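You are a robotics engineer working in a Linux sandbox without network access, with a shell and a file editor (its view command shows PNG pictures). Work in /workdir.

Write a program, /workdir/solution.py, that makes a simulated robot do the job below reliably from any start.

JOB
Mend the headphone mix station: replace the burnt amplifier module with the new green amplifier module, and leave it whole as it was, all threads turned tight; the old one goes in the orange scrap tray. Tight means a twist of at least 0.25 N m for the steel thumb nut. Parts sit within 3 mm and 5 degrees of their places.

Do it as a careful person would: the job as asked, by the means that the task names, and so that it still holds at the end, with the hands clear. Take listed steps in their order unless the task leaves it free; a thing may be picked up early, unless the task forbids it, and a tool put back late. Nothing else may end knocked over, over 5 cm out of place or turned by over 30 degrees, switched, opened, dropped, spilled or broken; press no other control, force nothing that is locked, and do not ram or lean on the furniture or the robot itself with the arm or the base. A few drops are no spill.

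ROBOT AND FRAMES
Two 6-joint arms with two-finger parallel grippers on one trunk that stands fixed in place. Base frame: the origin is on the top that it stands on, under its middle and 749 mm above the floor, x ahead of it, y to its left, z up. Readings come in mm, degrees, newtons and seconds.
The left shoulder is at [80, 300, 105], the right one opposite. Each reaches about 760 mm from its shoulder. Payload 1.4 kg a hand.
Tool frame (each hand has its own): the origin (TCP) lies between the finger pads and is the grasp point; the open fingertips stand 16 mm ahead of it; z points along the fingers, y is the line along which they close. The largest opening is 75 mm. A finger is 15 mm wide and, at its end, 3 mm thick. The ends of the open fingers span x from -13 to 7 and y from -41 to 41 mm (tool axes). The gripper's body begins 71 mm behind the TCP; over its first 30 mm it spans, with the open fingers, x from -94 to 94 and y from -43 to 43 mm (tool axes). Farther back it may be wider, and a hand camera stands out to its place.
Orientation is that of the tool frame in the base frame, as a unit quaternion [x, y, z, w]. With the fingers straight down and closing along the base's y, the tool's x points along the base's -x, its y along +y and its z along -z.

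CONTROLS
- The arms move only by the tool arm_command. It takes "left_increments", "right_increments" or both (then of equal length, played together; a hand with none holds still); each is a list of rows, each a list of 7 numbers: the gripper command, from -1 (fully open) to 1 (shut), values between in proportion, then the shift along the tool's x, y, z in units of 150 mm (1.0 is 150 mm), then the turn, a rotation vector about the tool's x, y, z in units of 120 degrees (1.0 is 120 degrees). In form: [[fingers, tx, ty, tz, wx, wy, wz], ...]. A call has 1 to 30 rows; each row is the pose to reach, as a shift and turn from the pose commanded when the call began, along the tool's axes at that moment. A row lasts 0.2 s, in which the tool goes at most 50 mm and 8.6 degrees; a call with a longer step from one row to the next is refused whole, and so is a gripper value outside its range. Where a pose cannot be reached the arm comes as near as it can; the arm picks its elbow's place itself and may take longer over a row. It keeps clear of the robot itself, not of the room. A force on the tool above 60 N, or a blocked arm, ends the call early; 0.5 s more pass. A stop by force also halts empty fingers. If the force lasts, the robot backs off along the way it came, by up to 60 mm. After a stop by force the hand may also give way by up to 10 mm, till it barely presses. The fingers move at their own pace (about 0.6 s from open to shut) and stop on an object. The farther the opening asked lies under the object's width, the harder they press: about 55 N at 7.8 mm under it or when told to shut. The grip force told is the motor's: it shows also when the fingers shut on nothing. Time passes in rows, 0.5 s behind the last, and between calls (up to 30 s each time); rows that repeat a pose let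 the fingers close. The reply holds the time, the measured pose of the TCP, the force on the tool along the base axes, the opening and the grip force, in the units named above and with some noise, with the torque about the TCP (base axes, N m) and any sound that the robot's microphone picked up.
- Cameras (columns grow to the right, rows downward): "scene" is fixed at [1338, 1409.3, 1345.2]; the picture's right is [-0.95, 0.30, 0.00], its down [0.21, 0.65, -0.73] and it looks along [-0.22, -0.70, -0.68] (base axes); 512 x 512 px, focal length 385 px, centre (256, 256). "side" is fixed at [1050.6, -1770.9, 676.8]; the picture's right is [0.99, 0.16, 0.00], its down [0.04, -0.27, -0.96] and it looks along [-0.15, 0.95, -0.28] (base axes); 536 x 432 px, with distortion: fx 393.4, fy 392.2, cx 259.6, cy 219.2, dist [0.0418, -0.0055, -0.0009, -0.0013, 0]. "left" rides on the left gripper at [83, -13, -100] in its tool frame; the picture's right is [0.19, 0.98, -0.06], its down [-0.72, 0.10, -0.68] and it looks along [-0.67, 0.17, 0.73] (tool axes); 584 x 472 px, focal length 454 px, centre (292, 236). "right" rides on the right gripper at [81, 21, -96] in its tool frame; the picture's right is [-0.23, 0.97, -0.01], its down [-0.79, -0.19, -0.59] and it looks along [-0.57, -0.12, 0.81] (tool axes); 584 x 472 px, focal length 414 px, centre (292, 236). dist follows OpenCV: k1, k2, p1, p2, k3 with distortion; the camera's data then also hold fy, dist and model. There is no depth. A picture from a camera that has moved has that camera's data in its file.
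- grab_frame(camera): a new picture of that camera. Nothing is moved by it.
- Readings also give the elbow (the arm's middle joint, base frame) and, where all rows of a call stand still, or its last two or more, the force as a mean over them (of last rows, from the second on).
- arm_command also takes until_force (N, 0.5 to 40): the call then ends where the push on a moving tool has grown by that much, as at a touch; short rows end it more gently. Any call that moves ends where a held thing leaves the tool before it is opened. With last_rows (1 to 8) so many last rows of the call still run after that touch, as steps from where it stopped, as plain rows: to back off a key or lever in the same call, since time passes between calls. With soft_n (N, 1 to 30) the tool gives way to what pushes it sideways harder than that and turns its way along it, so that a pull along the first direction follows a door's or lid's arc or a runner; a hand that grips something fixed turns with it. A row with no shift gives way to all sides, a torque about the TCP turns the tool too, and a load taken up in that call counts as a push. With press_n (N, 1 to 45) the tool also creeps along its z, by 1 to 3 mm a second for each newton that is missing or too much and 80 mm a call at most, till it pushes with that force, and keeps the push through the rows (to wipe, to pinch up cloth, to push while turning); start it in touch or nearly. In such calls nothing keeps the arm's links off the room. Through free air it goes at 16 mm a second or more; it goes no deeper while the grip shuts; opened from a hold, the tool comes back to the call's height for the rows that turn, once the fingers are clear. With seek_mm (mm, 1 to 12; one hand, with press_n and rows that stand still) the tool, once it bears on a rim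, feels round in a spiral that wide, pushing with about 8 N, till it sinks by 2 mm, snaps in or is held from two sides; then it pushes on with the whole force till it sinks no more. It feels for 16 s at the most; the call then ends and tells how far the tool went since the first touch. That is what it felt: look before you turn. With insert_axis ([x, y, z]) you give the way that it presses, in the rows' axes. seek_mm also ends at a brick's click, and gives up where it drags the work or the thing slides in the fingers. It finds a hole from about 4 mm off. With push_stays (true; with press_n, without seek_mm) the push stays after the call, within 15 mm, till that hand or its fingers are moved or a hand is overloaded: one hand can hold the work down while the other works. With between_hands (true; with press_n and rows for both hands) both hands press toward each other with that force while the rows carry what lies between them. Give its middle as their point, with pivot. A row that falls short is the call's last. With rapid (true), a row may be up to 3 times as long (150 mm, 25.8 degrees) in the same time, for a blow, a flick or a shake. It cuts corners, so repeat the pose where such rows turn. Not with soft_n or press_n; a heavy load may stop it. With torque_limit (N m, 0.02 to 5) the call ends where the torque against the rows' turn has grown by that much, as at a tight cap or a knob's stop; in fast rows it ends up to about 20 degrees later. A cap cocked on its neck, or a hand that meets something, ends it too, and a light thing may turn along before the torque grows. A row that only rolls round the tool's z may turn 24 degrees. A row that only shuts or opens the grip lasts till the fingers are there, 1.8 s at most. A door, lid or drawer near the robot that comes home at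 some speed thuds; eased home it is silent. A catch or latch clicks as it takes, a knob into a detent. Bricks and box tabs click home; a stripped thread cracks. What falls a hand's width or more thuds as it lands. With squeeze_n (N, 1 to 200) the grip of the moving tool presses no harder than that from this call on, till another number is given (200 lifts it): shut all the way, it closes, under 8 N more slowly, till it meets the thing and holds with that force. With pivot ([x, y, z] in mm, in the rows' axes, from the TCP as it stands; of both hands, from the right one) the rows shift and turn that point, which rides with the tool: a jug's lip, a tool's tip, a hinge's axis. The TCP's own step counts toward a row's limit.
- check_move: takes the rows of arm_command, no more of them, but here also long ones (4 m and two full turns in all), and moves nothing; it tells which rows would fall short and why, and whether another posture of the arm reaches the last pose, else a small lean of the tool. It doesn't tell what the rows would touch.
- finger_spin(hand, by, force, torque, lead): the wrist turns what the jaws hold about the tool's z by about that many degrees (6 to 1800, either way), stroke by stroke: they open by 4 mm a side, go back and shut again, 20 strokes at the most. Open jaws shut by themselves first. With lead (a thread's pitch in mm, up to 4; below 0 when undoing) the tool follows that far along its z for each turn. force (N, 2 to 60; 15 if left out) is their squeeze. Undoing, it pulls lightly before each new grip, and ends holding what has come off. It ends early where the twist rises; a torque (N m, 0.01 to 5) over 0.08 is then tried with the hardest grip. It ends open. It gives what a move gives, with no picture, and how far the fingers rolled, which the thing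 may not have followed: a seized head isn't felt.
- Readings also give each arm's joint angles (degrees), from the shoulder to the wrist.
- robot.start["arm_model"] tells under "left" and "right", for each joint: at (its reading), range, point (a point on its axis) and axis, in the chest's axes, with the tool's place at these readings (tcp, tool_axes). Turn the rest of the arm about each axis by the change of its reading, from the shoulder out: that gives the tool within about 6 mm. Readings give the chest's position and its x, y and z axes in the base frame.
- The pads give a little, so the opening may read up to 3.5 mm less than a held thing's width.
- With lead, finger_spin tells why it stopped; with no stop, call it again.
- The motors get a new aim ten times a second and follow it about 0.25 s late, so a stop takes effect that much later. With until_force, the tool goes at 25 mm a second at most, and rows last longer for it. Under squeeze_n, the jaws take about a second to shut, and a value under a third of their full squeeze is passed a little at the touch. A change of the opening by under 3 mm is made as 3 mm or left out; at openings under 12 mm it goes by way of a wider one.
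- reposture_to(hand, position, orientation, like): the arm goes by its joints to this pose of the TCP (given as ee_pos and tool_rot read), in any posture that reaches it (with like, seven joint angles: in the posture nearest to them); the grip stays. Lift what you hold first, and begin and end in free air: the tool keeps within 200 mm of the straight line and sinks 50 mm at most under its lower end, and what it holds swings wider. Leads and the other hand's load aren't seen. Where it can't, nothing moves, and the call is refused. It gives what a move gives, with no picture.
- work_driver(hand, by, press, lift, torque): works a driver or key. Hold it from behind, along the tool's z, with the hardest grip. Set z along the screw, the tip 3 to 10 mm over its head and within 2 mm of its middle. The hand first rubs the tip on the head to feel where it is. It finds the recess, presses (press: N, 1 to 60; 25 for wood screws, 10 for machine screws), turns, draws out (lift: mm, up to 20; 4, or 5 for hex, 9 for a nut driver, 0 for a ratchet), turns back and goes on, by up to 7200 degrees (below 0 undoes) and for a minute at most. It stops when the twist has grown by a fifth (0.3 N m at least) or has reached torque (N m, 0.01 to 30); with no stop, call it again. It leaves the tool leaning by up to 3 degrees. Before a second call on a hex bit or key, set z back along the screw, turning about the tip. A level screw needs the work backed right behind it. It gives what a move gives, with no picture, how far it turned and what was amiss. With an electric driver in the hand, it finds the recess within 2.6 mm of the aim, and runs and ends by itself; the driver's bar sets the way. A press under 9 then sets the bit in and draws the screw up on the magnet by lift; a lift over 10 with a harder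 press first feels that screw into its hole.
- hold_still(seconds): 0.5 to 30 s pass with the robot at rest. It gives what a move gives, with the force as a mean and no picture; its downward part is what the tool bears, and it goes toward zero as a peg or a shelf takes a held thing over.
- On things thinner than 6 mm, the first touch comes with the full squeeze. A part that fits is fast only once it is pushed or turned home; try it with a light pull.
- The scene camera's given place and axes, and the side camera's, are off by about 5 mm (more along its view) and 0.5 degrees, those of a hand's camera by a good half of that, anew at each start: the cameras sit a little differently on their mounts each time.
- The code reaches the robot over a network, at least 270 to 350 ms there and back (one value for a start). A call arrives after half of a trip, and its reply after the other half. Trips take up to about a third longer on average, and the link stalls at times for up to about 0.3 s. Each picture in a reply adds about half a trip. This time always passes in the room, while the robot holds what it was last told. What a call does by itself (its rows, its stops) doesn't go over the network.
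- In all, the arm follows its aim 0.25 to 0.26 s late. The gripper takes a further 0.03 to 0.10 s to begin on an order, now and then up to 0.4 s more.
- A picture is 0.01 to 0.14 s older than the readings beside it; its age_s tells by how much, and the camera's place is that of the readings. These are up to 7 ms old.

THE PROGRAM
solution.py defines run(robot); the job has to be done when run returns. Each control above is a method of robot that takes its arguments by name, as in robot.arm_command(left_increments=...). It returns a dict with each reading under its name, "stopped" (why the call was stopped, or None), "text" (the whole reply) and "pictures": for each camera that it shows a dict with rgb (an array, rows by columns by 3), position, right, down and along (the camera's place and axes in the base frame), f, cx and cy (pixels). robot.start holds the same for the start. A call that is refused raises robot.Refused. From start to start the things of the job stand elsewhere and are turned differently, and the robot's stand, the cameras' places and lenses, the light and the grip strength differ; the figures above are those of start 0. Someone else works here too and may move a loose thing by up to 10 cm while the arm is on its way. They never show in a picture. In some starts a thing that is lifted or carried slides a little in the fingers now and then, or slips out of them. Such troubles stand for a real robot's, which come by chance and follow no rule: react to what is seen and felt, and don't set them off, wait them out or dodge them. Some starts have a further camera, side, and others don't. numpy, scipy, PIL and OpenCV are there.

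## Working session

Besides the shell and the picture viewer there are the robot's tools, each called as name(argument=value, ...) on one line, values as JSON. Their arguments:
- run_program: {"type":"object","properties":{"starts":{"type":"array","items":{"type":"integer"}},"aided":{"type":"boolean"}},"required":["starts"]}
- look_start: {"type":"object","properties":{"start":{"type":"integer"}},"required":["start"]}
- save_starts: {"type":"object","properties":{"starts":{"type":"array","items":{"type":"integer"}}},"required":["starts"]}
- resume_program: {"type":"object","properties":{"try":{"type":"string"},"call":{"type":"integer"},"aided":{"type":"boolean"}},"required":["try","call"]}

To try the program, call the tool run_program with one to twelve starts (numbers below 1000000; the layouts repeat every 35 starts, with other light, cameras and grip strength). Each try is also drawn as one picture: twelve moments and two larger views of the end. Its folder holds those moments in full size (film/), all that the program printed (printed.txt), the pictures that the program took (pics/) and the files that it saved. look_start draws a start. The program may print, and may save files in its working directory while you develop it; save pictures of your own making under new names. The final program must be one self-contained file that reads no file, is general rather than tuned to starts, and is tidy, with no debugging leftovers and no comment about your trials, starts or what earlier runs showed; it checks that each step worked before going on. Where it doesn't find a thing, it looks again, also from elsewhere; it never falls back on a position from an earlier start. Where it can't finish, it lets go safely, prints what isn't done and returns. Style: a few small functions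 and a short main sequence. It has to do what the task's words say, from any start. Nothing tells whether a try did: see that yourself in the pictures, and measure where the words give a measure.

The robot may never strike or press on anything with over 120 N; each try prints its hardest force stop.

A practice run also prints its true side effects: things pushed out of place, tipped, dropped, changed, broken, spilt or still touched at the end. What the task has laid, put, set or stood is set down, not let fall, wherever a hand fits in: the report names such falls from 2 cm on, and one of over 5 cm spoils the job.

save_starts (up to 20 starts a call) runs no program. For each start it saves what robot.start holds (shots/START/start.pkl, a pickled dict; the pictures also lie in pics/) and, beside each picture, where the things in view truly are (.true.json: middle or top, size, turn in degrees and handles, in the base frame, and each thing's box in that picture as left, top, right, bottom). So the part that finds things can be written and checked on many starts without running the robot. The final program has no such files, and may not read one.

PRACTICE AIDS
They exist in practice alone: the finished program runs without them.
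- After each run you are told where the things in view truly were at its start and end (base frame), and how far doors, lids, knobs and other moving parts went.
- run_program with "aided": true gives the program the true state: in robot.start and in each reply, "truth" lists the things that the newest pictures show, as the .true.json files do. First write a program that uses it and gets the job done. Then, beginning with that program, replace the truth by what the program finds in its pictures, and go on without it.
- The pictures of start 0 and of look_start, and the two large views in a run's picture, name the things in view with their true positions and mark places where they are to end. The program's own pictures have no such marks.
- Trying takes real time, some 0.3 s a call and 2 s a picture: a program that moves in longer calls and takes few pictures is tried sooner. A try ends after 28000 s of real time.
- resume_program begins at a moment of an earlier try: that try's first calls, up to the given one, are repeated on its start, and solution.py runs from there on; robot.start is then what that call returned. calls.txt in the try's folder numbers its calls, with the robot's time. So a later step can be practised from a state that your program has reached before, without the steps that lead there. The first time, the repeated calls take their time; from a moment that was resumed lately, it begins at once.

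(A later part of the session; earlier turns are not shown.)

```bash
cd /workdir && cat src/b_vision.py src/c_parts.py
```

```text
# ------------------------------------------------------------------ pictures and edge models
# An edge model is a function of the eye's position (in the part's frame).  It returns rows of
# [point, direction out across the edge, tangent, colour contrast across the edge].

MIX = np.array([[.333, .333, .333], [1.2, -1.2, 0], [.5, .5, -1]], np.float32)
ANY = np.zeros(3)
COARSE, MARGIN = 3, 80
CELL = 3
CHART = np.concatenate(np.meshgrid(np.arange(-150, 660, CELL), np.arange(-780, 780, CELL), 0), -1)


def log_colour(rgb):
    """Brightness and two colour differences, all but free of the lighting."""
    return np.log(np.asarray(rgb, np.float32) + 20) @ MIX.T


def contrast(inside, outside):
    d = log_colour(outside) - log_colour(inside)
    return d / norm(d)


def likeness(colours, rgb):
    """From 0 to 1, how much these logarithmic colours resemble a paint, which glare may make pale."""
    brightness, *hue = log_colour(rgb)
    depth = np.clip(colours[..., 1:] @ hue / norm(hue) ** 2, .35, 1)
    unlike = np.hypot(.2 * (colours[..., 0] - brightness), norm(colours[..., 1:] - depth[..., None] * hue))
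    return np.sqrt(depth) * np.exp(-(unlike / (.32 + .15 * norm(hue))) ** 2)


def line(a, b, out, colour=ANY, n=8):
    a, b = np.array(a, float), np.array(b, float)
    t = (np.arange(n) + .5) / n
    return np.c_[a + t[:, None] * (b - a), np.tile(np.r_[out, (b - a) / norm(b - a), colour], (n, 1))]


def circle(centre, radius, colour=ANY, n=24):
    a = (np.arange(n) + .5) * 2 * np.pi / n
    out = np.c_[np.cos(a), np.sin(a), 0 * a]
    return np.c_[centre + radius * out, out, -out[:, 1], out[:, 0], 0 * a, np.tile(colour, (n, 1))]


def rectangle(centre, length, width, colour=ANY, step=5):
    corners = np.add(centre, np.array([[-1, -1, 0], [1, -1, 0], [1, 1, 0], [-1, 1, 0]]) * (length / 2, width / 2, 0))
    outs = [(0, -1, 0), (1, 0, 0), (0, 1, 0), (-1, 0, 0)]
    return np.vstack([line(corners[i], corners[(i + 1) % 4], outs[i], colour, int((length, width)[i % 2] / step) + 1)
                      for i in range(4)])


def stripe(a, b, width, colour, n):
    """The two edges of a level line of this width."""
    out = np.cross((0, 0, 1), np.subtract(b, a)) / norm(np.subtract(b, a))
    return np.vstack([line(a + s * width / 2 * out, b + s * width / 2 * out, s * out, colour, n) for s in (-1, 1)])


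def flanks(eye, centre, radius, low, high, colour=ANY, n=4):
    """The two outlines of an upright cylinder."""
    d = eye[:2] - centre[:2]
    half = np.arccos(min(radius / (norm(d) + 1e-9), 1))
    outs = [np.array([np.cos(a), np.sin(a), 0]) for a in np.arctan2(d[1], d[0]) + np.array([half, -half])]
    return np.vstack([line(centre + radius * o + (0, 0, low), centre + radius * o + (0, 0, high), o, colour, n)
                      for o in outs])


def facing(edges, eye, sign=1):
    """The edges on the side towards the eye, or with sign -1 on the far side."""
    return edges[sign * ((eye - edges[:, :3]) * edges[:, 3:6]).sum(1) > 0]


def unhidden(edges, eye, cylinders=(), boxes=()):
    """Drops the edges behind upright cylinders (x, y, radius, low, high) or boxes (low, high)."""
    P = edges[:, :3] + .6 * edges[:, 3:6]
    D = np.where(np.abs(eye - P) < 1e-9, 1e-9, eye - P)
    hidden = np.zeros(len(P), bool)
    for x, y, radius, low, high in cylinders:
        q = P[:, :2] - (x, y)
        a, b = (D[:, :2] ** 2).sum(1), (q * D[:, :2]).sum(1)
        root = np.sqrt(np.maximum(b * b - a * ((q * q).sum(1) - radius ** 2), 0))
        t0, t1 = (low - P[:, 2]) / D[:, 2], (high - P[:, 2]) / D[:, 2]
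        enter = np.maximum((-b - root) / a, np.minimum(t0, t1))
        hidden |= np.minimum((root - b) / a, np.maximum(t0, t1)) > np.maximum(enter, 0) + 1e-3
    for low, high in boxes:
        t0, t1 = (np.array(low) - P) / D, (np.array(high) - P) / D
        hidden |= np.maximum(t0, t1).min(1) > np.maximum(np.minimum(t0, t1).max(1), 0) + 1e-3
    return edges[~hidden]


def turned(eye, profile, colour=ANY):
    """The outline of a part that is turned about z; its profile is (radius, height) from the bottom up."""
    corners = np.array([(0, profile[0][1]), *profile, (0, profile[-1][1])])
    normals = np.diff(corners, axis=0)[:, ::-1] * (1, -1)
    edges = [flanks(eye, np.zeros(3), r, low + .5, high - .5, colour, int((high - low) / 2))
             for (r, low), (same, high) in itertools.pairwise(profile) if r == same and high - low > 3]
    for (r, z), faces in zip(profile, itertools.pairwise(normals / norm(normals)[:, None])):
        ring = circle((0, 0, z), r, colour, 32)
        lit = np.c_[((eye - ring[:, :3]) * ring[:, 3:6]).sum(1), np.full(32, eye[2] - z)] @ np.transpose(faces) > 0
        ring[:, 3:6] = ring[:, 3:6] * sum(faces)[0] + (0, 0, sum(faces)[1])
        edges.append(ring[lit[:, 0] != lit[:, 1]])
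    return np.vstack(edges)


def camera_pose(picture):
    u, _, vt = np.linalg.svd(np.array([picture["right"], picture["down"], picture["along"]]).T)
    return pose(u @ vt, picture["position"])


def sample(image, uv):
    uv = uv.astype(np.float32)
    return cv2.remap(image, uv[..., 0], uv[..., 1], cv2.INTER_LINEAR, borderMode=cv2.BORDER_REPLICATE)


class Match:
    """A fitted pose, the share and number of edge points that agree, and the fit's information."""

    def __init__(self, T, share=0.0, count=0, information=None):
        self.T, self.share, self.count, self.information = T, share, count, information
        self.worth = (share - .5) * np.sqrt(count)


class View:
    """A picture and its camera's pose; parts are fitted in the frame that this pose is given in."""

    def __init__(self, picture, camera):
        self.picture, self.rgb, self.f, self.camera = picture, picture["rgb"], picture["f"], camera
        self.centre = np.array([picture["cx"], picture["cy"]]) - .5
        self.soft = cv2.GaussianBlur(self.rgb.astype(np.float32), (0, 0), .7)
        self.covered = np.zeros(self.rgb.shape[:2], np.uint8)
        self.size = np.array(self.covered.shape[::-1])

    def pixel(self, Q):
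        return Q[..., :2] / np.maximum(Q[..., 2:], 1) * self.f + self.centre

    def project(self, points):
        return self.pixel(apply(inv(self.camera), points))

    def cover(self, points):
        """Marks the outline of these points as hiding what lies behind it."""
        Q = apply(inv(self.camera), points)
        if Q[:, 2].max() > 10:
            hull = cv2.convexHull(self.pixel(np.maximum(Q, (-1e9, -1e9, 5))).round().astype(np.int32))
            cv2.fillConvexPoly(self.covered, hull, 1)
            cv2.polylines(self.covered, [hull], True, 1, 8)

    def shows(self, uv):
        inside = ((uv > 3) & (uv < self.size - 4)).all(-1)
        uv = np.where(inside[..., None], uv, 0).round().astype(int)
        return inside & (self.covered[uv[..., 1], uv[..., 0]] == 0)

    def chart(self, height):
        """The colours of a level plane as seen from above, and where the picture shows it well."""
        points = CHART + (0, 0, height)
        uv, away = self.project(points), norm(points - self.camera[:3, 3])
        return log_colour(sample(self.soft, uv)), self.shows(uv) & (away < 2.1 * (self.camera[2, 3] - height))

    def patches(self, colour, radius, height, count, region=True):
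        """The places on a level plane that look most like a round patch of this colour."""
        colours, seen = self.chart(height)
        blurred = cv2.GaussianBlur(np.dstack([colours * seen[..., None], seen]), (0, 0), .45 * radius / CELL)
        colours = blurred[..., :3] / (blurred[..., 3:] + 1e-6)
        around = [np.where(np.roll(seen, step, (0, 1)), norm(colours - np.roll(colours, step, (0, 1))), .3)
                  for step in circle(ANY, 2 * radius / CELL, n=8)[:, :2].round().astype(int)]
        score = np.tanh(2 * np.sort(around, 0)[:4].mean(0)) * likeness(colours, colour) * seen * region
        peaks = (score > .02) & (score == cv2.dilate(score, np.ones((radius, radius))))
        return CHART[peaks][np.argsort(-score[peaks])[:count]] + (0, 0, height)

    def colour_at(self, points):
        uv = self.project(points)
        uv = uv[self.shows(uv)]
        return np.median(log_colour(sample(self.soft, uv[None])[0]), 0) if len(uv) else ANY

    def outline(self, model, C):
        """The model's edges for a pose in the camera's frame, with their pixels and normals."""
        edges = model(inv(C)[:3, 3])
        Q = apply(C, edges[:, :3])
        edges, Q = edges[Q[:, 2] > 20], Q[Q[:, 2] > 20]
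        uv = self.pixel(Q)
        out, along = (self.pixel(Q + .1 * edges[:, k:k + 3] @ C[:3, :3].T) - uv for k in (3, 6))
        normals = along[:, ::-1] * (1, -1) / (norm(along)[:, None] + 1e-12)
        return edges, uv, normals * np.where((normals * out).sum(1) < 0, -1, 1)[:, None]

    def edge_offsets(self, uv, normals, colours, reach):
        """How far along each normal the nearest fitting edge lies, and its strength."""
        steps = np.arange(-reach - 2, reach + 3.0)
        spots = uv[:, None] + steps[:, None] * normals[:, None]
        rgb = sum(sample(self.soft, spots + k * (normals[:, ::-1] * (-1, 1))[:, None]) for k in (-1, 0, 1)) / 3
        profile = log_colour(rgb)
        change, steps = profile[:, 2:] - profile[:, :-2], steps[1:-1]
        rise = np.where(colours.any(1)[:, None], np.einsum("nkc,nc->nk", change, colours), norm(change))
        rise *= rise > .45 * norm(change)
        peaks = rise * (rise >= np.roll(rise, 1, 1)) * (rise > np.roll(rise, -1, 1))
        peaks[:, [0, -1]] = 0
        worth = np.minimum(peaks, .25 + .2 * peaks) * np.exp(-.5 * (steps / (.7 * reach)) ** 2)
        n, k = np.arange(len(uv)), worth.argmax(1).clip(2, len(steps) - 3)
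        plain = rgb[:, 2:] - rgb[:, :-2]
        near = np.einsum("nkc,nc->nk", plain[n[:, None], k[:, None] + np.arange(-2, 3)], plain[n, k])
        m = near[:, 1:4].argmax(1)
        a, b, c = near[n, m], near[n, m + 1], near[n, m + 2]
        return steps[k] + m - 1 + np.clip(.5 * (a - c) / np.minimum(a - 2 * b + c, -1e-6), -.5, .5), peaks[n, k]

    def fit(self, model, T, sigma, reaches=(10, 6, 4, 3, 3), prior=None, axes=SAME):
        """Fits a part's pose; sigma is the room around the prior, along axes given in the part's frame."""
        C, expected = inv(self.camera) @ T, inv(self.camera) @ (T if prior is None else prior)
        scaled = np.transpose([log6(inv(axes) @ exp6(.01 * step) @ axes) / .01 / sigma for step in np.eye(6)])
        stiffness = scaled.T @ scaled
        for reach in reaches:
            edges, uv, normals = self.outline(model, C)
            seen = self.shows(uv)
            if seen.sum() < 8:
                return Match(T)
            edges, uv, normals = edges[seen], uv[seen], normals[seen]
            offsets, strength = self.edge_offsets(uv, normals, edges[:, 9:], reach)
            goal = (uv * normals).sum(1) + offsets
            for cut in (1.3 * reach, .65 * reach, .43 * reach):
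                Q = apply(C, edges[:, :3])
                miss = goal - (self.pixel(Q) * normals).sum(1)
                pull = np.c_[normals, -(normals * Q[:, :2]).sum(1) / Q[:, 2]] * self.f / Q[:, 2:] @ C[:3, :3]
                J = np.c_[pull, np.radians(np.cross(edges[:, :3], pull))]
                weight = np.clip((strength - .03) / .12, 0, 1) * np.clip(1 - (miss / cut) ** 2, 0, 1) ** 2
                information = J.T @ (J * weight[:, None]) + stiffness
                C = C @ exp6(np.linalg.solve(information, J.T @ (weight * miss) - stiffness @ log6(inv(expected) @ C)))
        good = (np.abs(miss) < 1) & (strength > .05)
        return Match(self.camera @ C, good.mean(), good.sum(), information)

    @functools.lru_cache(1)
    def gradients(self):
        small = cv2.resize(log_colour(self.soft), None, fx=1 / COARSE, fy=1 / COARSE, interpolation=cv2.INTER_AREA)
        clear = cv2.resize(self.covered, small.shape[1::-1], interpolation=cv2.INTER_NEAREST)[..., None] == 0
        return [cv2.Sobel(cv2.GaussianBlur(small, (0, 0), .6), -1, 1 - k, k, ksize=1) * clear for k in (0, 1)]

    @functools.lru_cache(256)
    def response(self, direction, *colour):
        """Coarse map of how well, from 0 to 60, the picture shows an edge of this direction and contrast."""
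        (gx, gy), (c, s) = self.gradients(), np.float32([np.cos(direction * np.pi / 8), np.sin(direction * np.pi / 8)])
        across, along = gx * c + gy * s, gx * s - gy * c
        power, stray = (np.einsum("ijc,ijc->ij", g, g) for g in (across, along))
        fitting = np.maximum(across @ np.float32(colour), 0) ** 2 if any(colour) else power
        return np.pad(np.uint8(60 * fitting / (power + 2 * stray + .02)), MARGIN)

    def slide(self, model, T, reach):
        """Slides a model up to reach pixels over the picture; gives the best score and pose."""
        m, C = min(int(reach / COARSE), MARGIN // 2), inv(self.camera) @ T
        edges, uv, normals = self.outline(model, C)
        cells = ((uv + .5) / COARSE - .5).round().astype(int)
        directions = (np.arctan2(normals[:, 1], normals[:, 0]) * 8 / np.pi).round().astype(int) % 16
        near = ((cells >= -m) & (cells < self.size // COARSE + m)).all(1)
        score = np.zeros((2 * m + 1, 2 * m + 1), np.uint16)
        for (u, v), direction, colour in zip((cells[near] + MARGIN).tolist(), directions[near].tolist(), edges[near, 9:].tolist()):
            score += self.response(direction, *colour)[v - m:v + m + 1, u - m:u + m + 1]
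        dv, du = (np.array(np.unravel_index(score.argmax(), score.shape)) - m) * COARSE / self.f
        if C[2, 3] > 40:
            return score.max(), self.camera @ shift(du * C[2, 3], dv * C[2, 3]) @ C
        return score.max(), T


# ------------------------------------------------------------------ the parts
# The station's frame lies in the middle of the faceplate's top, x along the knobs, y towards the meter.

PLATE_TOP = 43  # over the table
BLACK, GREY, WHITE, CREAM = (30, 30, 30), (150, 140, 145), (235, 225, 225), (240, 200, 140)
KNOB_COLOURS = {"red": (200, 30, 40), "yellow": (235, 185, 30), "green": (30, 140, 60),
                "blue": (25, 70, 170), "white": WHITE}
SHAFTS = [np.array([x, -32., 0]) for x in range(-84, 85, 42)]
STUDS = [np.array([x, 34., 0]) for x in (-86, 86)]
BOARD = -30.3  # the circuit board's top


def finger_edges(width):
    def model(eye):
        edges = []
        for s in (-1, 1):
            tip, knee, root, back, heel, front = (np.array([x, s * (width / 2 + y), z]) for x, y, z in (
                (6.6, 2.94, 14.4), (6.73, 7.53, -12.55), (7.2, 25, -55.3), (-6.7, 0, 14.4), (-40, 1.1, -30), (6.6, 0, 14.4)))
            edges += [line(tip + .08 * (knee - tip), knee + .1 * (tip - knee), (0, s, 0), n=12),
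                      line(knee + .08 * (root - knee), root + .2 * (knee - root), (0, s, 0), n=14),
                      line(front + (0, .8 * s, .3), front + (0, 2 * s, .3), (0, 0, 1), n=2)]
            if s * eye[1] < width / 2 - 4:
                edges += [line(back + .1 * (heel - back), heel, (0, -s, 0), n=16),
                          line(front + .15 * (back - front), back + .2 * (front - back), (0, -s, 0), n=5)]
        return np.vstack(edges)
    return model


def finger_hulls(width):
    """Convex pieces of the fingers and their slide, in the tool's frame."""
    cuts = [(15.5, -7, 3), (-12.5, -26, 7.6), (-56, -50, 26), (-90, -50, 27)]
    hulls = [[(x, s * (width / 2 + y), z) for z, back, thick in pair for x in (7, back) for y in (0, thick)]
             for s in (-1, 1) for pair in zip(cuts, cuts[1:])]
    return hulls + [list(itertools.product((7, -60), (-70, 70), (-62, -100)))]


class Part:
    """A thing with an edge model, whose frame lies in the middle of its underside.

    solids: its boxes.  patch: middle and radius of a patch of its colour.  lies: the tilts at which it can rest.
    spins: turns that change only its markings.  pinch, width, yaws, pitches: where and how it is grasped.
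    entry: how high over its seat it first touches.  slant: how far from a resting tilt it may be seen.
    lean: how far the hand may lean while it mounts the part.  hover: how far the hand rises to be clear.
    play: how far off its seat it may be and still go in.
    """

    lies, spins, slant, weight, lean, hover, play = [SAME], [0], 1, 0, 40, 38, .8
    yaws, pitches = range(0, 360, 15), (0, -12, 12, -25, 25, -45, 45, -90, 90, -135, 135)

    def __init__(self, name, colour, home=SAME, seated=True):
        self.name, self.colour, self.home, self.seated = name, colour, home, seated
        self.T, self.astray = None, not seated  # where it lies loose, and whether that needs a fresh look
        self.rise, self.clicked = 0, False  # how high over its seat it is mounted, and whether it was heard to snap in

    @property
    def opening(self):
        return self.width + 15

    @property
    def corners(self):
        return np.vstack([grid(*zip(*solid)).T for solid in self.solids])

    def grasp(self, yaw, pitch):
        """The tool's pose in the part's frame; takes arrays as well."""
        rise = np.interp(np.abs(pitch), (0, 45, 135), (0, 4.5, -1.5))
        return shift(*self.pinch) @ level(0, 0, rise, yaw) @ turn(1, pitch) @ shift(*PAD) @ DOWN

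    def grasps(self):
        return self.grasp(*grid(self.yaws, self.pitches))


class Knob(Part):
    solids, patch = [((-10.5, -10.5, 0), (10.5, 10.5, 22))], ((0, 0, 11), 12)
    lies, spins = [SAME, turn(0, 93), turn(0, 180)], range(0, 360, 15)
    pinch, width, entry = (0, 0, 10.5), 20.6, 14.4
    PROFILE = [(12.35, 0), (12.35, 2), (10.4, 3.5), (10.4, 21.1), (9.5, 22)]

    def edges(self, eye):
        paint, width = (BLACK, 2.2) if self.colour[1] > 150 else (WHITE, 2.6)
        paint, hue = contrast(paint, self.colour), contrast(self.colour, GREY) * (0, 1, 1)
        edges = [turned(eye, self.PROFILE, hue / norm(hue) if norm(hue) > .5 else ANY)]
        if eye[2] > 35:
            edges += [stripe((0, .5, 22.5), (0, 10, 22.5), width, paint, 6), line((-.6, 0, 22.5), (.6, 0, 22.5), (0, -1, 0), paint, 2)]
        if eye[1] > 10 + abs(eye[0]) / 2:
            edges += [line((s * width / 2, 10.65, 6), (s * width / 2, 10.65, 20), (s, 0, 0), paint, 7) for s in (-1, 1)]
        return unhidden(np.vstack(edges), eye, [(0, 0, 10.3, 0, 21), (0, 0, 12, 0, 2)])


class Nut(Part):
    solids, patch = [((-12, -12, 0), (12, 12, 15))], ((0, 0, 10), 13)
    lies = [SAME, turn(0, 48), turn(0, 90), turn(0, 180)]
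    pinch, width, entry, lean, hover = (0, 0, 9.5), 24.5, 6, 10, 24
    PROFILE = [(7.4, 0), (7.4, 5), (11.95, 5), (12.8, 5.9), (12.8, 13.9), (11.95, 14.9)]

    def edges(self, eye):
        edges = [turned(eye, self.PROFILE), circle((0, 0, 14.9 * (eye[2] > 7)), 3.2, contrast(BLACK, GREY), 10),
                 facing(circle((0, 0, 14.9), 11.95, n=32) if eye[2] > 7 else circle((0, 0, 0), 7.4), eye)]
        return unhidden(np.vstack(edges), eye, [(0, 0, 12.3, 5.5, 14.4), (0, 0, 7.2, .3, 6)])


class Module(Part):
    solids, patch = [((-15, -15, 6), (15, 15, 24)), ((-10, -3, 0), (10, 3, 6))], ((0, 0, 15), 17)
    lies = [SAME, turn(0, 21), turn(0, 40), turn(0, 90), turn(0, 180)]
    spins = yaws = (0, 90, 180, 270)
    pinch, width, entry, slant, play = (0, 0, 16.5), 30, 5, 10, .45
    LETTERS = [(-9.7, 2.2, -7.6, 8.3), (-4.9, 2.2, -7, 8.3), (-2.65, 2.2, -2.65, 8.3), (2.7, 2.2, 2.7, 8.3),
               (5.4, 2.2, 5.4, 8.3), (-1.7, 7.7, -.3, 2.9), (1.7, 7.7, .3, 2.9), (6, 8.1, 9, 8.1),
               (-8, -8.4, -4.7, -8.4), (-.9, -8.7, -.9, -3.5), (3.3, -3.5, 5, -8.3), (7.3, -3.5, 5.6, -8.3)]

    def __init__(self, name, colour, burnt):
        super().__init__(name, colour, shift(0, 24, -30), seated=burnt)
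        self.lean = 360 if burnt else self.lean
        ink = contrast((210, 210, 170), colour)
        self.letters = np.vstack([stripe((x0, y0, 24), (x1, y1, 24), 1.22, ink, 2)
                                  for x0, y0, x1, y1 in self.LETTERS[:2 if burnt else None]])

    def edges(self, eye):
        edges = [self.letters] * int(eye[2] > 24 + .15 * norm(eye)) + [rectangle((0, 0, 0), 20, 6, step=1.5)] * int(eye[2] < 0)
        for T in turn(2, self.spins):
            x, y, z = apply(T.T, eye)
            for a, b, out, next_face_seen in (((14.7, -13, 23.7), (14.7, 13, 23.7), (1, 0, 1), z > 24),
                                              ((14.7, -13, 6), (14.7, 13, 6), (1, 0, -1), z < 6),
                                              ((14.7, 14.7, 8), (14.7, 14.7, 22.5), (1, 1, 0), y > 15)):
                if x > 15 or next_face_seen:
                    edges.append(line(*apply(T, (a, b, out)), n=4 if x > 15 and next_face_seen else 8))
        return np.vstack(edges)


class Tray(Part):
    solids = [((-45, y, 0), (45, y + 4, 22)) for y in (-45, 41)] + [((x, -45, 0), (x + 4, 45, 22)) for x in (-45, 41)]
    patch, slant, floor = ((0, 0, 11), 45), 4, 4

    def edges(self, eye):
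        outside = contrast(self.colour, GREY)
        return np.vstack([facing(rectangle((0, 0, 22), 90, 90, outside), eye, -1), facing(rectangle((0, 0, 22), 90, 90), eye),
                          facing(rectangle((0, 0, 0), 90, 90, outside), eye), rectangle((0, 0, 22), 82, 82, step=7)])


class Plate(Part):
    """The faceplate; its frame is the station's."""

    solids, patch = [((-110, -65, -3), (110, 65, 0)), ((-29.9, 11.1, 0), (29.9, 40.9, 19.5))], (SHAFTS[3] + (0, 0, 4), 17)
    pinch, width, yaws, pitches = (0, 26, 8), 30, (0, 180), (0, -12, 12, -25, 25)
    entry, slant, weight, play, hover = 18.4, 4, 4.8, 1.5, 44

    def __init__(self):
        super().__init__("faceplate", (70, 100, 165))
        edges = [rectangle((0, 0, 0), 219.3, 129.5, step=5.5),
                 rectangle((0, 26, 20), 52.3, 22.3, contrast(CREAM, (60, 50, 50)), 4),
                 rectangle((0, 26, 0), 60, 30, contrast(BLACK, GREY), 4.5)]
        for colour, at in zip(KNOB_COLOURS.values(), SHAFTS):
            edges += [circle(at, 17, contrast(colour, GREY), 32), circle(at, 14, contrast(GREY, colour), 20),
                      circle(at + (0, 21.5, 0), 1.75, contrast(BLACK, GREY), 6)]
        self.print, self.fittings = np.vstack(edges), []

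    def edges(self, eye):
        edges, cylinders = [self.print], []
        for part in self.fittings:
            at = part.home[:3, 3]
            if part.seated and isinstance(part, Knob):
                edges += [flanks(eye, at, 10.5, 5, 18), facing(circle(at + (0, 0, 21.3), 10.3), eye, -1)]
                cylinders += [(*at[:2], 9, 0, 21), (*at[:2], 11.5, 0, 4)]
            elif part.seated:
                cylinders.append((*at[:2], 12.5, 6, 18))
        return unhidden(np.vstack(edges), eye, cylinders, self.solids[1:])


class Case(Part):
    """The open case: rim, tracks, resistors, potentiometers and studs.  Its frame is the station's."""

    WALLS = [((-110, y, -43), (110, y + 3, -4)) for y in (-65, 62)] + [((x, -65, -43), (x + 3, 65, -4)) for x in (-110, 107)]
    PINS = [(at - 3, at + (3, 3, top)) for places, top in ((SHAFTS, 15.4), (STUDS, 7)) for at in places]
    solids = WALLS + PINS + [((-110, -65, -43), (110, 65, BOARD)), ((-16, 8, BOARD), (16, 40, -24))]
    solids += [(at - (8, 8, 30), at + (8, 8, -6)) for at in SHAFTS + STUDS]
    patch, slant = ((0, 0, -20), 60), 4

    def __init__(self):
        super().__init__("case", (30, 85, 40))
        track, resistor = (contrast(colour, self.colour) for colour in ((90, 170, 100), (170, 150, 110)))
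        edges = [rectangle((0, 0, -3), 219, 129.3, step=6), rectangle((0, 0, -3), 213.8, 123.8, step=9)]
        for s in (-1, 1):
            edges += [stripe((s * 14, -1.05, BOARD), (s * 83, -1.05, BOARD), 1.47, track, 12),
                      stripe((s * 8, -3.46, BOARD), (s * 38, -3.46, BOARD), 1.47, track, 4)]
            edges += [rectangle((s * x, y, -27.8), 8.5, 2.6, resistor) for x in (45, 60) for y in (51.85, 44.9, -5.8)]
        for x, y, _ in SHAFTS:
            edges += [stripe((x, -22, BOARD), (x, -8 if abs(x) == 42 else -2, BOARD), 1.47, track, 5), circle((x, y, -7.94), 8.7, n=16)]
        self.inside = np.vstack(edges)

    def edges(self, eye):
        edges = [self.inside] + [facing(circle(at + (0, 0, 6.9), 2.1, n=10), eye, -1) for at in STUDS]
        cylinders = [(*at[:2], 6, -30, -3) for at in STUDS]
        for at in SHAFTS:
            edges += [facing(circle(at + (0, 0, 15.4), 2.2, n=10), eye, -1), flanks(eye, at, 3.4, -6, 0, n=2)]
            cylinders += [(*at[:2], 8.8, -30, -8.8), (*at[:2], 3, -8, 13)]
        return unhidden(np.vstack(edges), eye, cylinders, self.WALLS + [((-17, 7, -30), (17, 41, -6))])
```

```bash
cd /workdir && cat devrun.py tracer.py sm.py lv.py devlib.py ed.py build.py; cat fake.py t9.py; ls runs | tail -20; df -h . | tail -1
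```

```text
"runs the job's steps with logging and a checkpoint before each"
from devlib import *
import tracer
def go(robot,ck=None,first=0,last=99,tries=True,only=None):
    b=bload(ck,robot) if ck else Bench(Rec(robot))
    if ck:
        for a in b.arms:a.note(robot.start);a.robot.start=dict(robot.start,pictures=b.pics)
    else:b.pics={k:robot.start['pictures'][k] for k in SHOULDER}
    tracer.install(b)
    for k,(text,step,*args) in enumerate(sol.steps(b)):
        if first<=k<=last and (only is None or k in only):
            log(f'== {k} {text}');bsave(f'ck{k:02d}.pkl',b)
            try:sol.attempt(b,step,*args) if tries else step(b,*args)
            except Trouble as e:print('FAILED',k,text,e);bsave('ckfail.pkl',b);return b
    bsave("ckend.pkl",b)
    if last==99 and only is None and first<99:
        for a in b.arms:b.rest(a)
    return b
"wraps the program's functions with logging and checkpoints (development only)"
from devlib import *
B=[None];depth=[0]
def fmt(x):
    if isinstance(x,Part):return x.name
    if isinstance(x,Arm):return x.side
    if isinstance(x,dict):return ''
    if isinstance(x,Match):return 'M%.2f/%d %s'%(x.share,x.count,P(x.T))
    if isinstance(x,np.ndarray):return P(x) if x.shape==(4,4) else str(x) if x.size<7 else ''
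    if isinstance(x,(tuple,list)):return ' '.join(map(fmt,x[:6]))
    if isinstance(x,(float,np.floating)):return '%.2f'%x
    return '' if isinstance(x,(Bench,View)) or x is None else str(x)[:30]
def wrapf(owner,name,enter=False,after=None):
    f=getattr(owner,name,None)
    if f is None:return
    def g(*a,**k):
        r=B[0].arms[0].robot;t0=time.process_time()
        if enter:log(' '*depth[0]+f'{r.count} t{r.t:.0f} > {name}',fmt(a))
        depth[0]+=1
        try:out=f(*a,**k)
        except Trouble as e:log(' '*depth[0]+f'{r.count} x {name}: {e}');raise
        finally:depth[0]-=1
        dt=time.process_time()-t0
        if not enter or out is not None or after:log(' '*depth[0]+f'{r.count} {name}',fmt(a),'=',fmt(out),after(*a) if after else '',f'cpu{dt:.0f}' if dt>2 else '')
        return out
    setattr(owner,name,g)
def held(arm):
    b=B[0]
    return f'F{arm.force} w{arm.width} '+(f'seat{log6(inv(b.station@arm.part.home)@arm.tool@inv(arm.grasp))}' if arm.part else P(inv(b.station)@arm.tool@DOWN))
def install(b):
    B[0]=b;look=Arm.look
    def lk(a):
        v=look(a);pic=dict(f=v.f,cx=v.picture['cx'],cy=v.picture['cy'],rgb=cv2.imencode('.jpg',v.rgb,[cv2.IMWRITE_JPEG_QUALITY,95,cv2.IMWRITE_JPEG_SAMPLING_FACTOR,cv2.IMWRITE_JPEG_SAMPLING_FACTOR_444])[1])
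        pickle.dump(dict(pic=pic,cam=v.camera,tool=a.tool,q=a.q,side=a.side,width=a.width,S=b.station,grasp=a.grasp,held=a.part and a.part.name,parts={p.name:(p.seated,b.where(p)) for p in b.parts}),open(f'view_{a.robot.count:04d}.pkl','wb'));return v
    Arm.look=lk;up=Calibration.update
    def upd(c,side,q,m):
        d=log6(inv(c.station)@m.T);S=c.station;up(c,side,q,m);log(' '*depth[0]+f'{b.arms[0].robot.count} sight {side} {m.share:.2f}/{m.count} {d} moved {log6(inv(S)@c.station)[[0,1,5]]}')
    Calibration.update=upd
    for n in('survey','find','find_station','pick_up','set_down','pull_off','unscrew','lift_plate','push_home','screw_on','lay_plate','recover','park','loosen','tighten','start_thread','take','enter','fetch','scrap','let_go'):wrapf(sol,n,True)
    for n in('plan_hold','learn_from_miss','plan_pick','plan_spot','plan_turning','seat_error','plan_lift'):wrapf(sol,n)
    wrapf(sol,'locate',after=lambda b,v,p:P(p.T));wrapf(Arm,'push',after=lambda a,*_:held(a))
    wrapf(sol,'check_hand',after=lambda a,*_:f'{log6(a.grasp@DOWN)} w{a.width}');wrapf(sol,'touch_down',after=lambda b,a,*_:held(a));wrapf(Arm,'trim',after=lambda a,T,*_:f'{log6(inv(T)@a.tool@inv(a.grasp))}');wrapf(sol,'post_watcher',True);wrapf(sol,'stroke',after=lambda b,a,*_:held(a)+f' j6 {a.command[5]-a.q[5]:.2f}')
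    send=Arm.send;JL=open('joints.txt','w')
    def sd(a,postures,*r,**k):
        q0,c0=a.q,a.command;goal=sys._getframe(1).f_locals.get('points');name=sys._getframe(2).f_code.co_name+'/'+sys._getframe(1).f_code.co_name
        try:return send(a,postures,*r,**k)
        finally:print(a.robot.count,a.side,name,len(postures),*np.r_[q0,c0,a.q if goal is None else goal[-1],a.command,a.q,a.lag.T.ravel(),a.force].round(3),file=JL,flush=True)
    Arm.send=sd
"summary of runs' logs: step times, troubles, sounds"
import sys,re,glob
for d in sorted(glob.glob(f'/workdir/runs/{sys.argv[1]}*')):
    print('###',d.split('/')[-1],open(d+'/printed.txt').read().strip()[-300:]);L=open(d+'/log.txt').read().split('\n');t=0;row=None;rows=[]
    for l in L:
        if l.startswith('=='):row=[l.split()[1],t,0,[]];rows.append(row)
        elif m:=re.match(r' *(\d+) t(\d+) >',l):
            t=int(m[2])
            if not row[3]:row[1]=t;row[3].append('@'+m[1])
        elif m:=re.match(r' *(\d+) x \w+: (.*)',l):
            if not any(m[2][:70] in e and m[1] in e for e in row[3]):row[3].append(f'X{m[1]} {m[2][:70]};')
        elif m:=re.match(r' *! (\d+) (.*)',l):
            if not re.fullmatch(r"\['heard: (pop|snap)'\]",m[2]):row[3].append(f'!{m[1]} '+('T' if 'torque grew' in m[2] else re.sub(r'hand out of reach.*?\(','',m[2])[2:75]+';'))
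        elif ' touch_down ' in l:row[2]+=1
        elif m:=re.search(r'(seat_error|learn_from_miss).*= (.*)',l):row[3].append(m[1][0]+re.sub(' +',' ',m[2].strip()))
    print(' | '.join(f'{r[0]}: {n[1]-r[1]}s'+(f' td{r[2]}' if r[2] else '')+' '+' '.join(r[3][:9]+['...']*(len(r[3])>9)) for r,n in zip(rows,rows[1:]+[[0,t]])))
"montage of a traced run's views: lv.py run [calls...]"
from devlib import *
from m import mont
import glob
run='runs/'+sys.argv[1];ns=[int(x) for x in sys.argv[2:]] or sorted(int(f[-8:-4]) for f in glob.glob(run+'/view_*.pkl'))
ims=[]
for n in ns:
    v=getview(run,n);im=v.rgb[...,::-1].copy();cv2.putText(im,f'{n} {v.side}',(5,28),0,1,(0,255,255),2);ims.append(im)
k=1 if len(ims)<2 else 2 if len(ims)<5 else 3 if len(ims)<10 else 4 if len(ims)<17 else 6
mont('v/m1.png',ims,k,min(1,2.6/k))
import sys;sys.path.insert(0,'/workdir')
import sol
from sol import *
import pickle,os,time,functools
from dev import loadrec
np.set_printoptions(suppress=True,precision=2,linewidth=220)
LOG=None
def log(*a):
    global LOG
    if LOG is None: LOG=open('log.txt','w')
    print(*a,file=LOG,flush=True)
class Rec:
    def __init__(s,robot,count=0):
        s.count=count;s._r=robot;s.start=robot.start;s.Refused=robot.Refused;s.t=0
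    def __getattr__(s,n):
        f=getattr(s._r,n)
        def g(**k):
            r=f(**k);s.count+=1;s.t=r.get('t',s.t)
            odd=[l for l in r['text'].split('\n') if not l.startswith(('left_','right_','chest','t:','stops so','stopped in')) and 'joints allow' not in l] if n!='grab_frame' else []
            if n!='grab_frame' and r['stopped']:odd.append(r['stopped'])
            if odd:log('   !',s.count,[l[:260] for l in odd])
            return r
        return g
class NoRobot: count=0
def bsave(fn,b):
    r=b.arms[0].robot
    for a in b.arms:a.robot=None
    b.count=r.count;pickle.dump(b,open(fn,'wb'))
    for a in b.arms:a.robot=r
def bload(fn,robot=None):
    b=pickle.load(open(fn,'rb'));robot=Rec(robot,b.count) if robot else NoRobot()
    for a in b.arms:a.robot=robot
    return b
def P(T): return '(%.1f %.1f %.1f y%.1f t%.1f)'%(*T[:3,3],yaw_of(T),tilt_of(T)) if T is not None else '-'
def getviews(fn):
    out=[]
    for tag,side,pic,cam,tool,w in pickle.load(open(fn,'rb')):
        v=View(pic,cam);v.tag,v.side,v.tool,v.width=tag,side,tool,w
        for h in finger_hulls(w):v.cover(apply(tool,h))
        out.append(v)
    return out
def getview(run,n):
    "a view that a traced run took at call n"
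    d=pickle.load(open(f'{run}/view_{n:04d}.pkl','rb'));d['pic']['rgb']=cv2.imdecode(d['pic']['rgb'],1)
    v=View(d['pic'],d['cam']);v.__dict__.update(d)
    for h in finger_hulls(v.width):v.cover(apply(v.tool,h))
    return v
def rect(v,T,z,xr,yr,s=4,gridstep=10):
    X,Y=np.meshgrid(np.arange(xr[0],xr[1],1/s),np.arange(yr[1],yr[0],-1/s))
    uv=v.project(apply(T,np.stack([X,Y,0*X+z],-1)));im=cv2.remap(v.rgb[...,::-1].copy(),*uv.astype(np.float32).transpose(2,0,1),cv2.INTER_CUBIC)
    if gridstep:
        for x in range(-200,200,gridstep):
            for y in range(-200,200,gridstep):
                cv2.circle(im,(int((x-xr[0])*s),int((yr[1]-y)*s)),2 if x%50==0 and y%50==0 else 1,(0,0,255) if x and y else (255,255,0),-1)
    return im
def draw(v,model,T,s=2,im=None,col=(255,0,255)):
    if im is None: im=cv2.resize(v.rgb[...,::-1],None,fx=s,fy=s,interpolation=cv2.INTER_CUBIC)
    e,uv,n=v.outline(model,inv(v.camera)@T)
    for p in uv[v.shows(uv)]:cv2.circle(im,tuple(int(x) for x in ((p+.5)*s-.5)*16),16,col,-1,cv2.LINE_AA,4)
    return im
def tri(obs):
    A=np.zeros((3,3));B=np.zeros(3);R=[]
    for v,T,uv in obs:
        C=inv(T)@v.camera;d=C[:3,:3]@np.r_[(np.array(uv)-v.centre)/v.f,1];d/=norm(d);P=np.eye(3)-np.outer(d,d);A+=P;B+=P@C[:3,3];R.append((P,C[:3,3]))
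    x=np.linalg.solve(A,B);return x,np.round([norm(P@(x-c)) for P,c in R],1)
def bundle(views,Ts,make,p0,psig,sig=(2,2,2,.5,.5,.5),reaches=(8,5,4,3,3,3)):
    "joint fit of the dimensions p and one pose per view"
    p=np.array(p0,float);n=len(p);T0=list(Ts);Ts=list(Ts);N=n+6*len(views)
    for reach in reaches:
        A=np.zeros((N,N));g=np.zeros(N);A[:n,:n]=np.diag(1/np.square(psig));g[:n]=(np.array(p0)-p)/np.square(psig);sh=[]
        for i,(v,T) in enumerate(zip(views,Ts)):
            C=inv(v.camera)@T;e,uv,nr=v.outline(make(p),C);s=v.shows(uv);e,uv,nr=e[s],uv[s],nr[s]
            off,st=v.edge_offsets(uv,nr,e[:,9:],reach);J=np.zeros((len(e),N))
            for k in range(n):
                e2=make(p+.01*np.eye(n)[k])(inv(C)[:3,3]);d=norm(e[:,None,:6]-e2[:,:6]);j=d.argmin(1)
                J[:,k]=((v.pixel(apply(C,e2[j,:3]))-uv)*nr).sum(1)/.01*(d.min(1)<.1)
            for k in range(6):J[:,n+6*i+k]=((v.pixel(apply(C@exp6(.01*np.eye(6)[k]),e[:,:3]))-uv)*nr).sum(1)/.01
            w=np.clip((st-.03)/.12,0,1)*np.clip(1-(off/(reach*(1 if reach>3 else .6)))**2,0,1)**2
            A+=J.T@(J*w[:,None]);g+=J.T@(w*off);k=np.arange(6)+n+6*i;A[k,k]+=1/np.square(sig);g[k]-=log6(inv(T0[i])@T)/np.square(sig)
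            sh.append(((abs(off)<1)&(st>.05)).mean())
        d=np.linalg.solve(A,g);p+=d[:n];Ts=[T@exp6(d[n+6*i:n+6*i+6]) for i,T in enumerate(Ts)]
    print('p',p,'\nsd',np.sqrt(np.diag(np.linalg.inv(A)))[:n],'\nshare',np.round(sh,2));return p,Ts
"small editing helpers"
def sub(f,old,new,n=1):
    f='/workdir/src/'+[x for x in __import__('os').listdir('/workdir/src') if x.startswith(f)][0]
    s=open(f).read();assert old in s,old[:60];assert n!=1 or s.count(old)==1,('many',old[:60]);open(f,'w').write(s.replace(old,new))
def between(f,a,b,new):
    f='/workdir/src/'+[x for x in __import__('os').listdir('/workdir/src') if x.startswith(f)][0]
    s=open(f).read();i=s.index(a);j=s.index(b,i+1) if b else len(s);open(f,'w').write(s[:i]+new+s[j:])
import glob
open('/workdir/sol.py','w').write(''.join(open(f).read() for f in sorted(glob.glob('/workdir/src/*.py'))).rstrip()+'\n')
"an offline stand-in for the robot: follows commands exactly, shows the start's pictures"
from devlib import *
class Fake:
    Refused=RuntimeError
    def __init__(s,n):
        s.start=pickle.load(open(f'/workdir/shots/{n}/start.pkl','rb'));s.r=dict(s.start,stopped=None,text='t:');s.rows=0
        s.T={k:pose(Rotation.from_quat(s.start[k+'_tool_rot']).as_matrix(),s.start[k+'_ee_pos']) for k in SHOULDER}
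        s.m={k:inv(s.T[k])@camera_pose(s.start['pictures'][k]) for k in SHOULDER}
    def arm_command(s,**k):
        for side in SHOULDER:
            if side+'_increments' in k:
                r=np.array(k[side+'_increments']);s.rows+=len(r)+4;r=r[-1];s.T[side]=T=s.T[side]@exp6(np.r_[r[1:4]*150,r[4:]*120])
                s.r[side+'_ee_pos']=T[:3,3];s.r[side+'_tool_rot']=Rotation.from_matrix(T[:3,:3]).as_quat();s.r[side+'_width']=(1-r[0])*37.5;m=1 if side=='right' else -1;s.r[side+'_joint angles']=np.insert(inverse(side,T)*(m,1,1,1,m,m)+(0,0,0,0,90,0),2,0)
        return dict(s.r,t=s.rows*.2)
    def grab_frame(s,camera):
        C=s.T[camera]@s.m[camera]
        return dict(text='',pictures={camera:dict(s.start['pictures'][camera],position=C[:3,3],right=C[:3,0],down=C[:3,1],along=C[:3,2])})
"offline dry run of the job's logic: perfect arms, no pictures"
from t8 import *
import tracer,devlib
def dry(st,D):
    b=make(st,D);rec=b.arms[0].robot;F=rec._r
    X,Y=CHART[...,0],CHART[...,1];A=b.tray.T[1,3]>0
    b.top=(X<(470 if A else 520))&(abs(Y)<640);b.bare=b.top&((X>130)|(abs(Y)>420))&(norm(CHART-b.tray.T[:3,3])>120)&(norm(CHART-b.new.T[:3,3])>50)
    for c in((150,-590),(50,535)) if A else((290,340),):b.bare&=np.hypot(X-c[0],Y-c[1])>120
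    sol.survey=lambda b:None;sol.sight=lambda b,a,v:Match(b.station,1,99);sol.locate=lambda b,v,p:True;sol.check_hand=lambda *a,**k:None;sol.seat_error=lambda *a:(0,0)
    class V:chart=lambda s,h:(np.zeros(CHART.shape),np.zeros(X.shape,bool));fit=lambda s,e,T,*a,**k:Match(T,1,99);slide=lambda s,e,T,r:(0,T)
    def look(a):F.rows+=2;rec.count+=1;return V()
    Arm.look=look;sol.comes_off=lambda a:a.part.rise>5.99
    for a in b.arms:a.table_hue=0
    def cmd(**k):
        r=Fake.arm_command(F,**k);r['text']='t: pop snap';r['stopped']='torque' if k.get('torque_limit',0)>.3 else None
        for a in b.arms:
            T=F.T[a.side]
            for p in b.small+[b.plate]:
                if a.part is p or (b.where(p) is not None and not(p is b.old and b.plate.seated) and norm(apply(b.where(p),p.pinch)-apply(T,(0,0,11)))<9):F.r[a.side+'_width']=r[a.side+'_width']=max(r[a.side+'_width'],p.width-1)
        return r
    F.arm_command=cmd
    def sd(b,a,T):a.straight(T@a.grasp);let_go(b,a)
    def rh(b,a,p,pl):
        r=rate_holds(b,a,p,pl)
        if len(pl)==1 and p in b.nuts:out.append('(%s%.2f)'%(a.side[0],max(r[0][0],-9)))
        return r
    sol.rate_holds=rh;sol.set_down=sd;out=[];t=time.time()
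    for k,(text,step,*args) in enumerate(sol.steps(b)):
        t0=rec.t
        try:step(b,*args);out.append('%.0f'%(rec.t-t0))
        except Trouble as e:out.append(f'[{text}: {e}]');break
    print(st,*out,'total %.0f cpu %.0f'%(rec.t,time.time()-t),flush=True);return b
if __name__=='__main__':
    L=layouts();os.chdir('/tmp')
    for st in map(int,sys.argv[1:]):dry(st,L[st])
037_start23
037_start36
037_start5
038_start2
038_start9
039_start2
039_start3
039_start5
039_start9
040_start5
041_start5
042_start3
043_start3
044_start2
044_start3
044_start9
045_start2
045_start26
045_start3
045_start9
/dev/vda        252G  3.4G   78G   5% /
```

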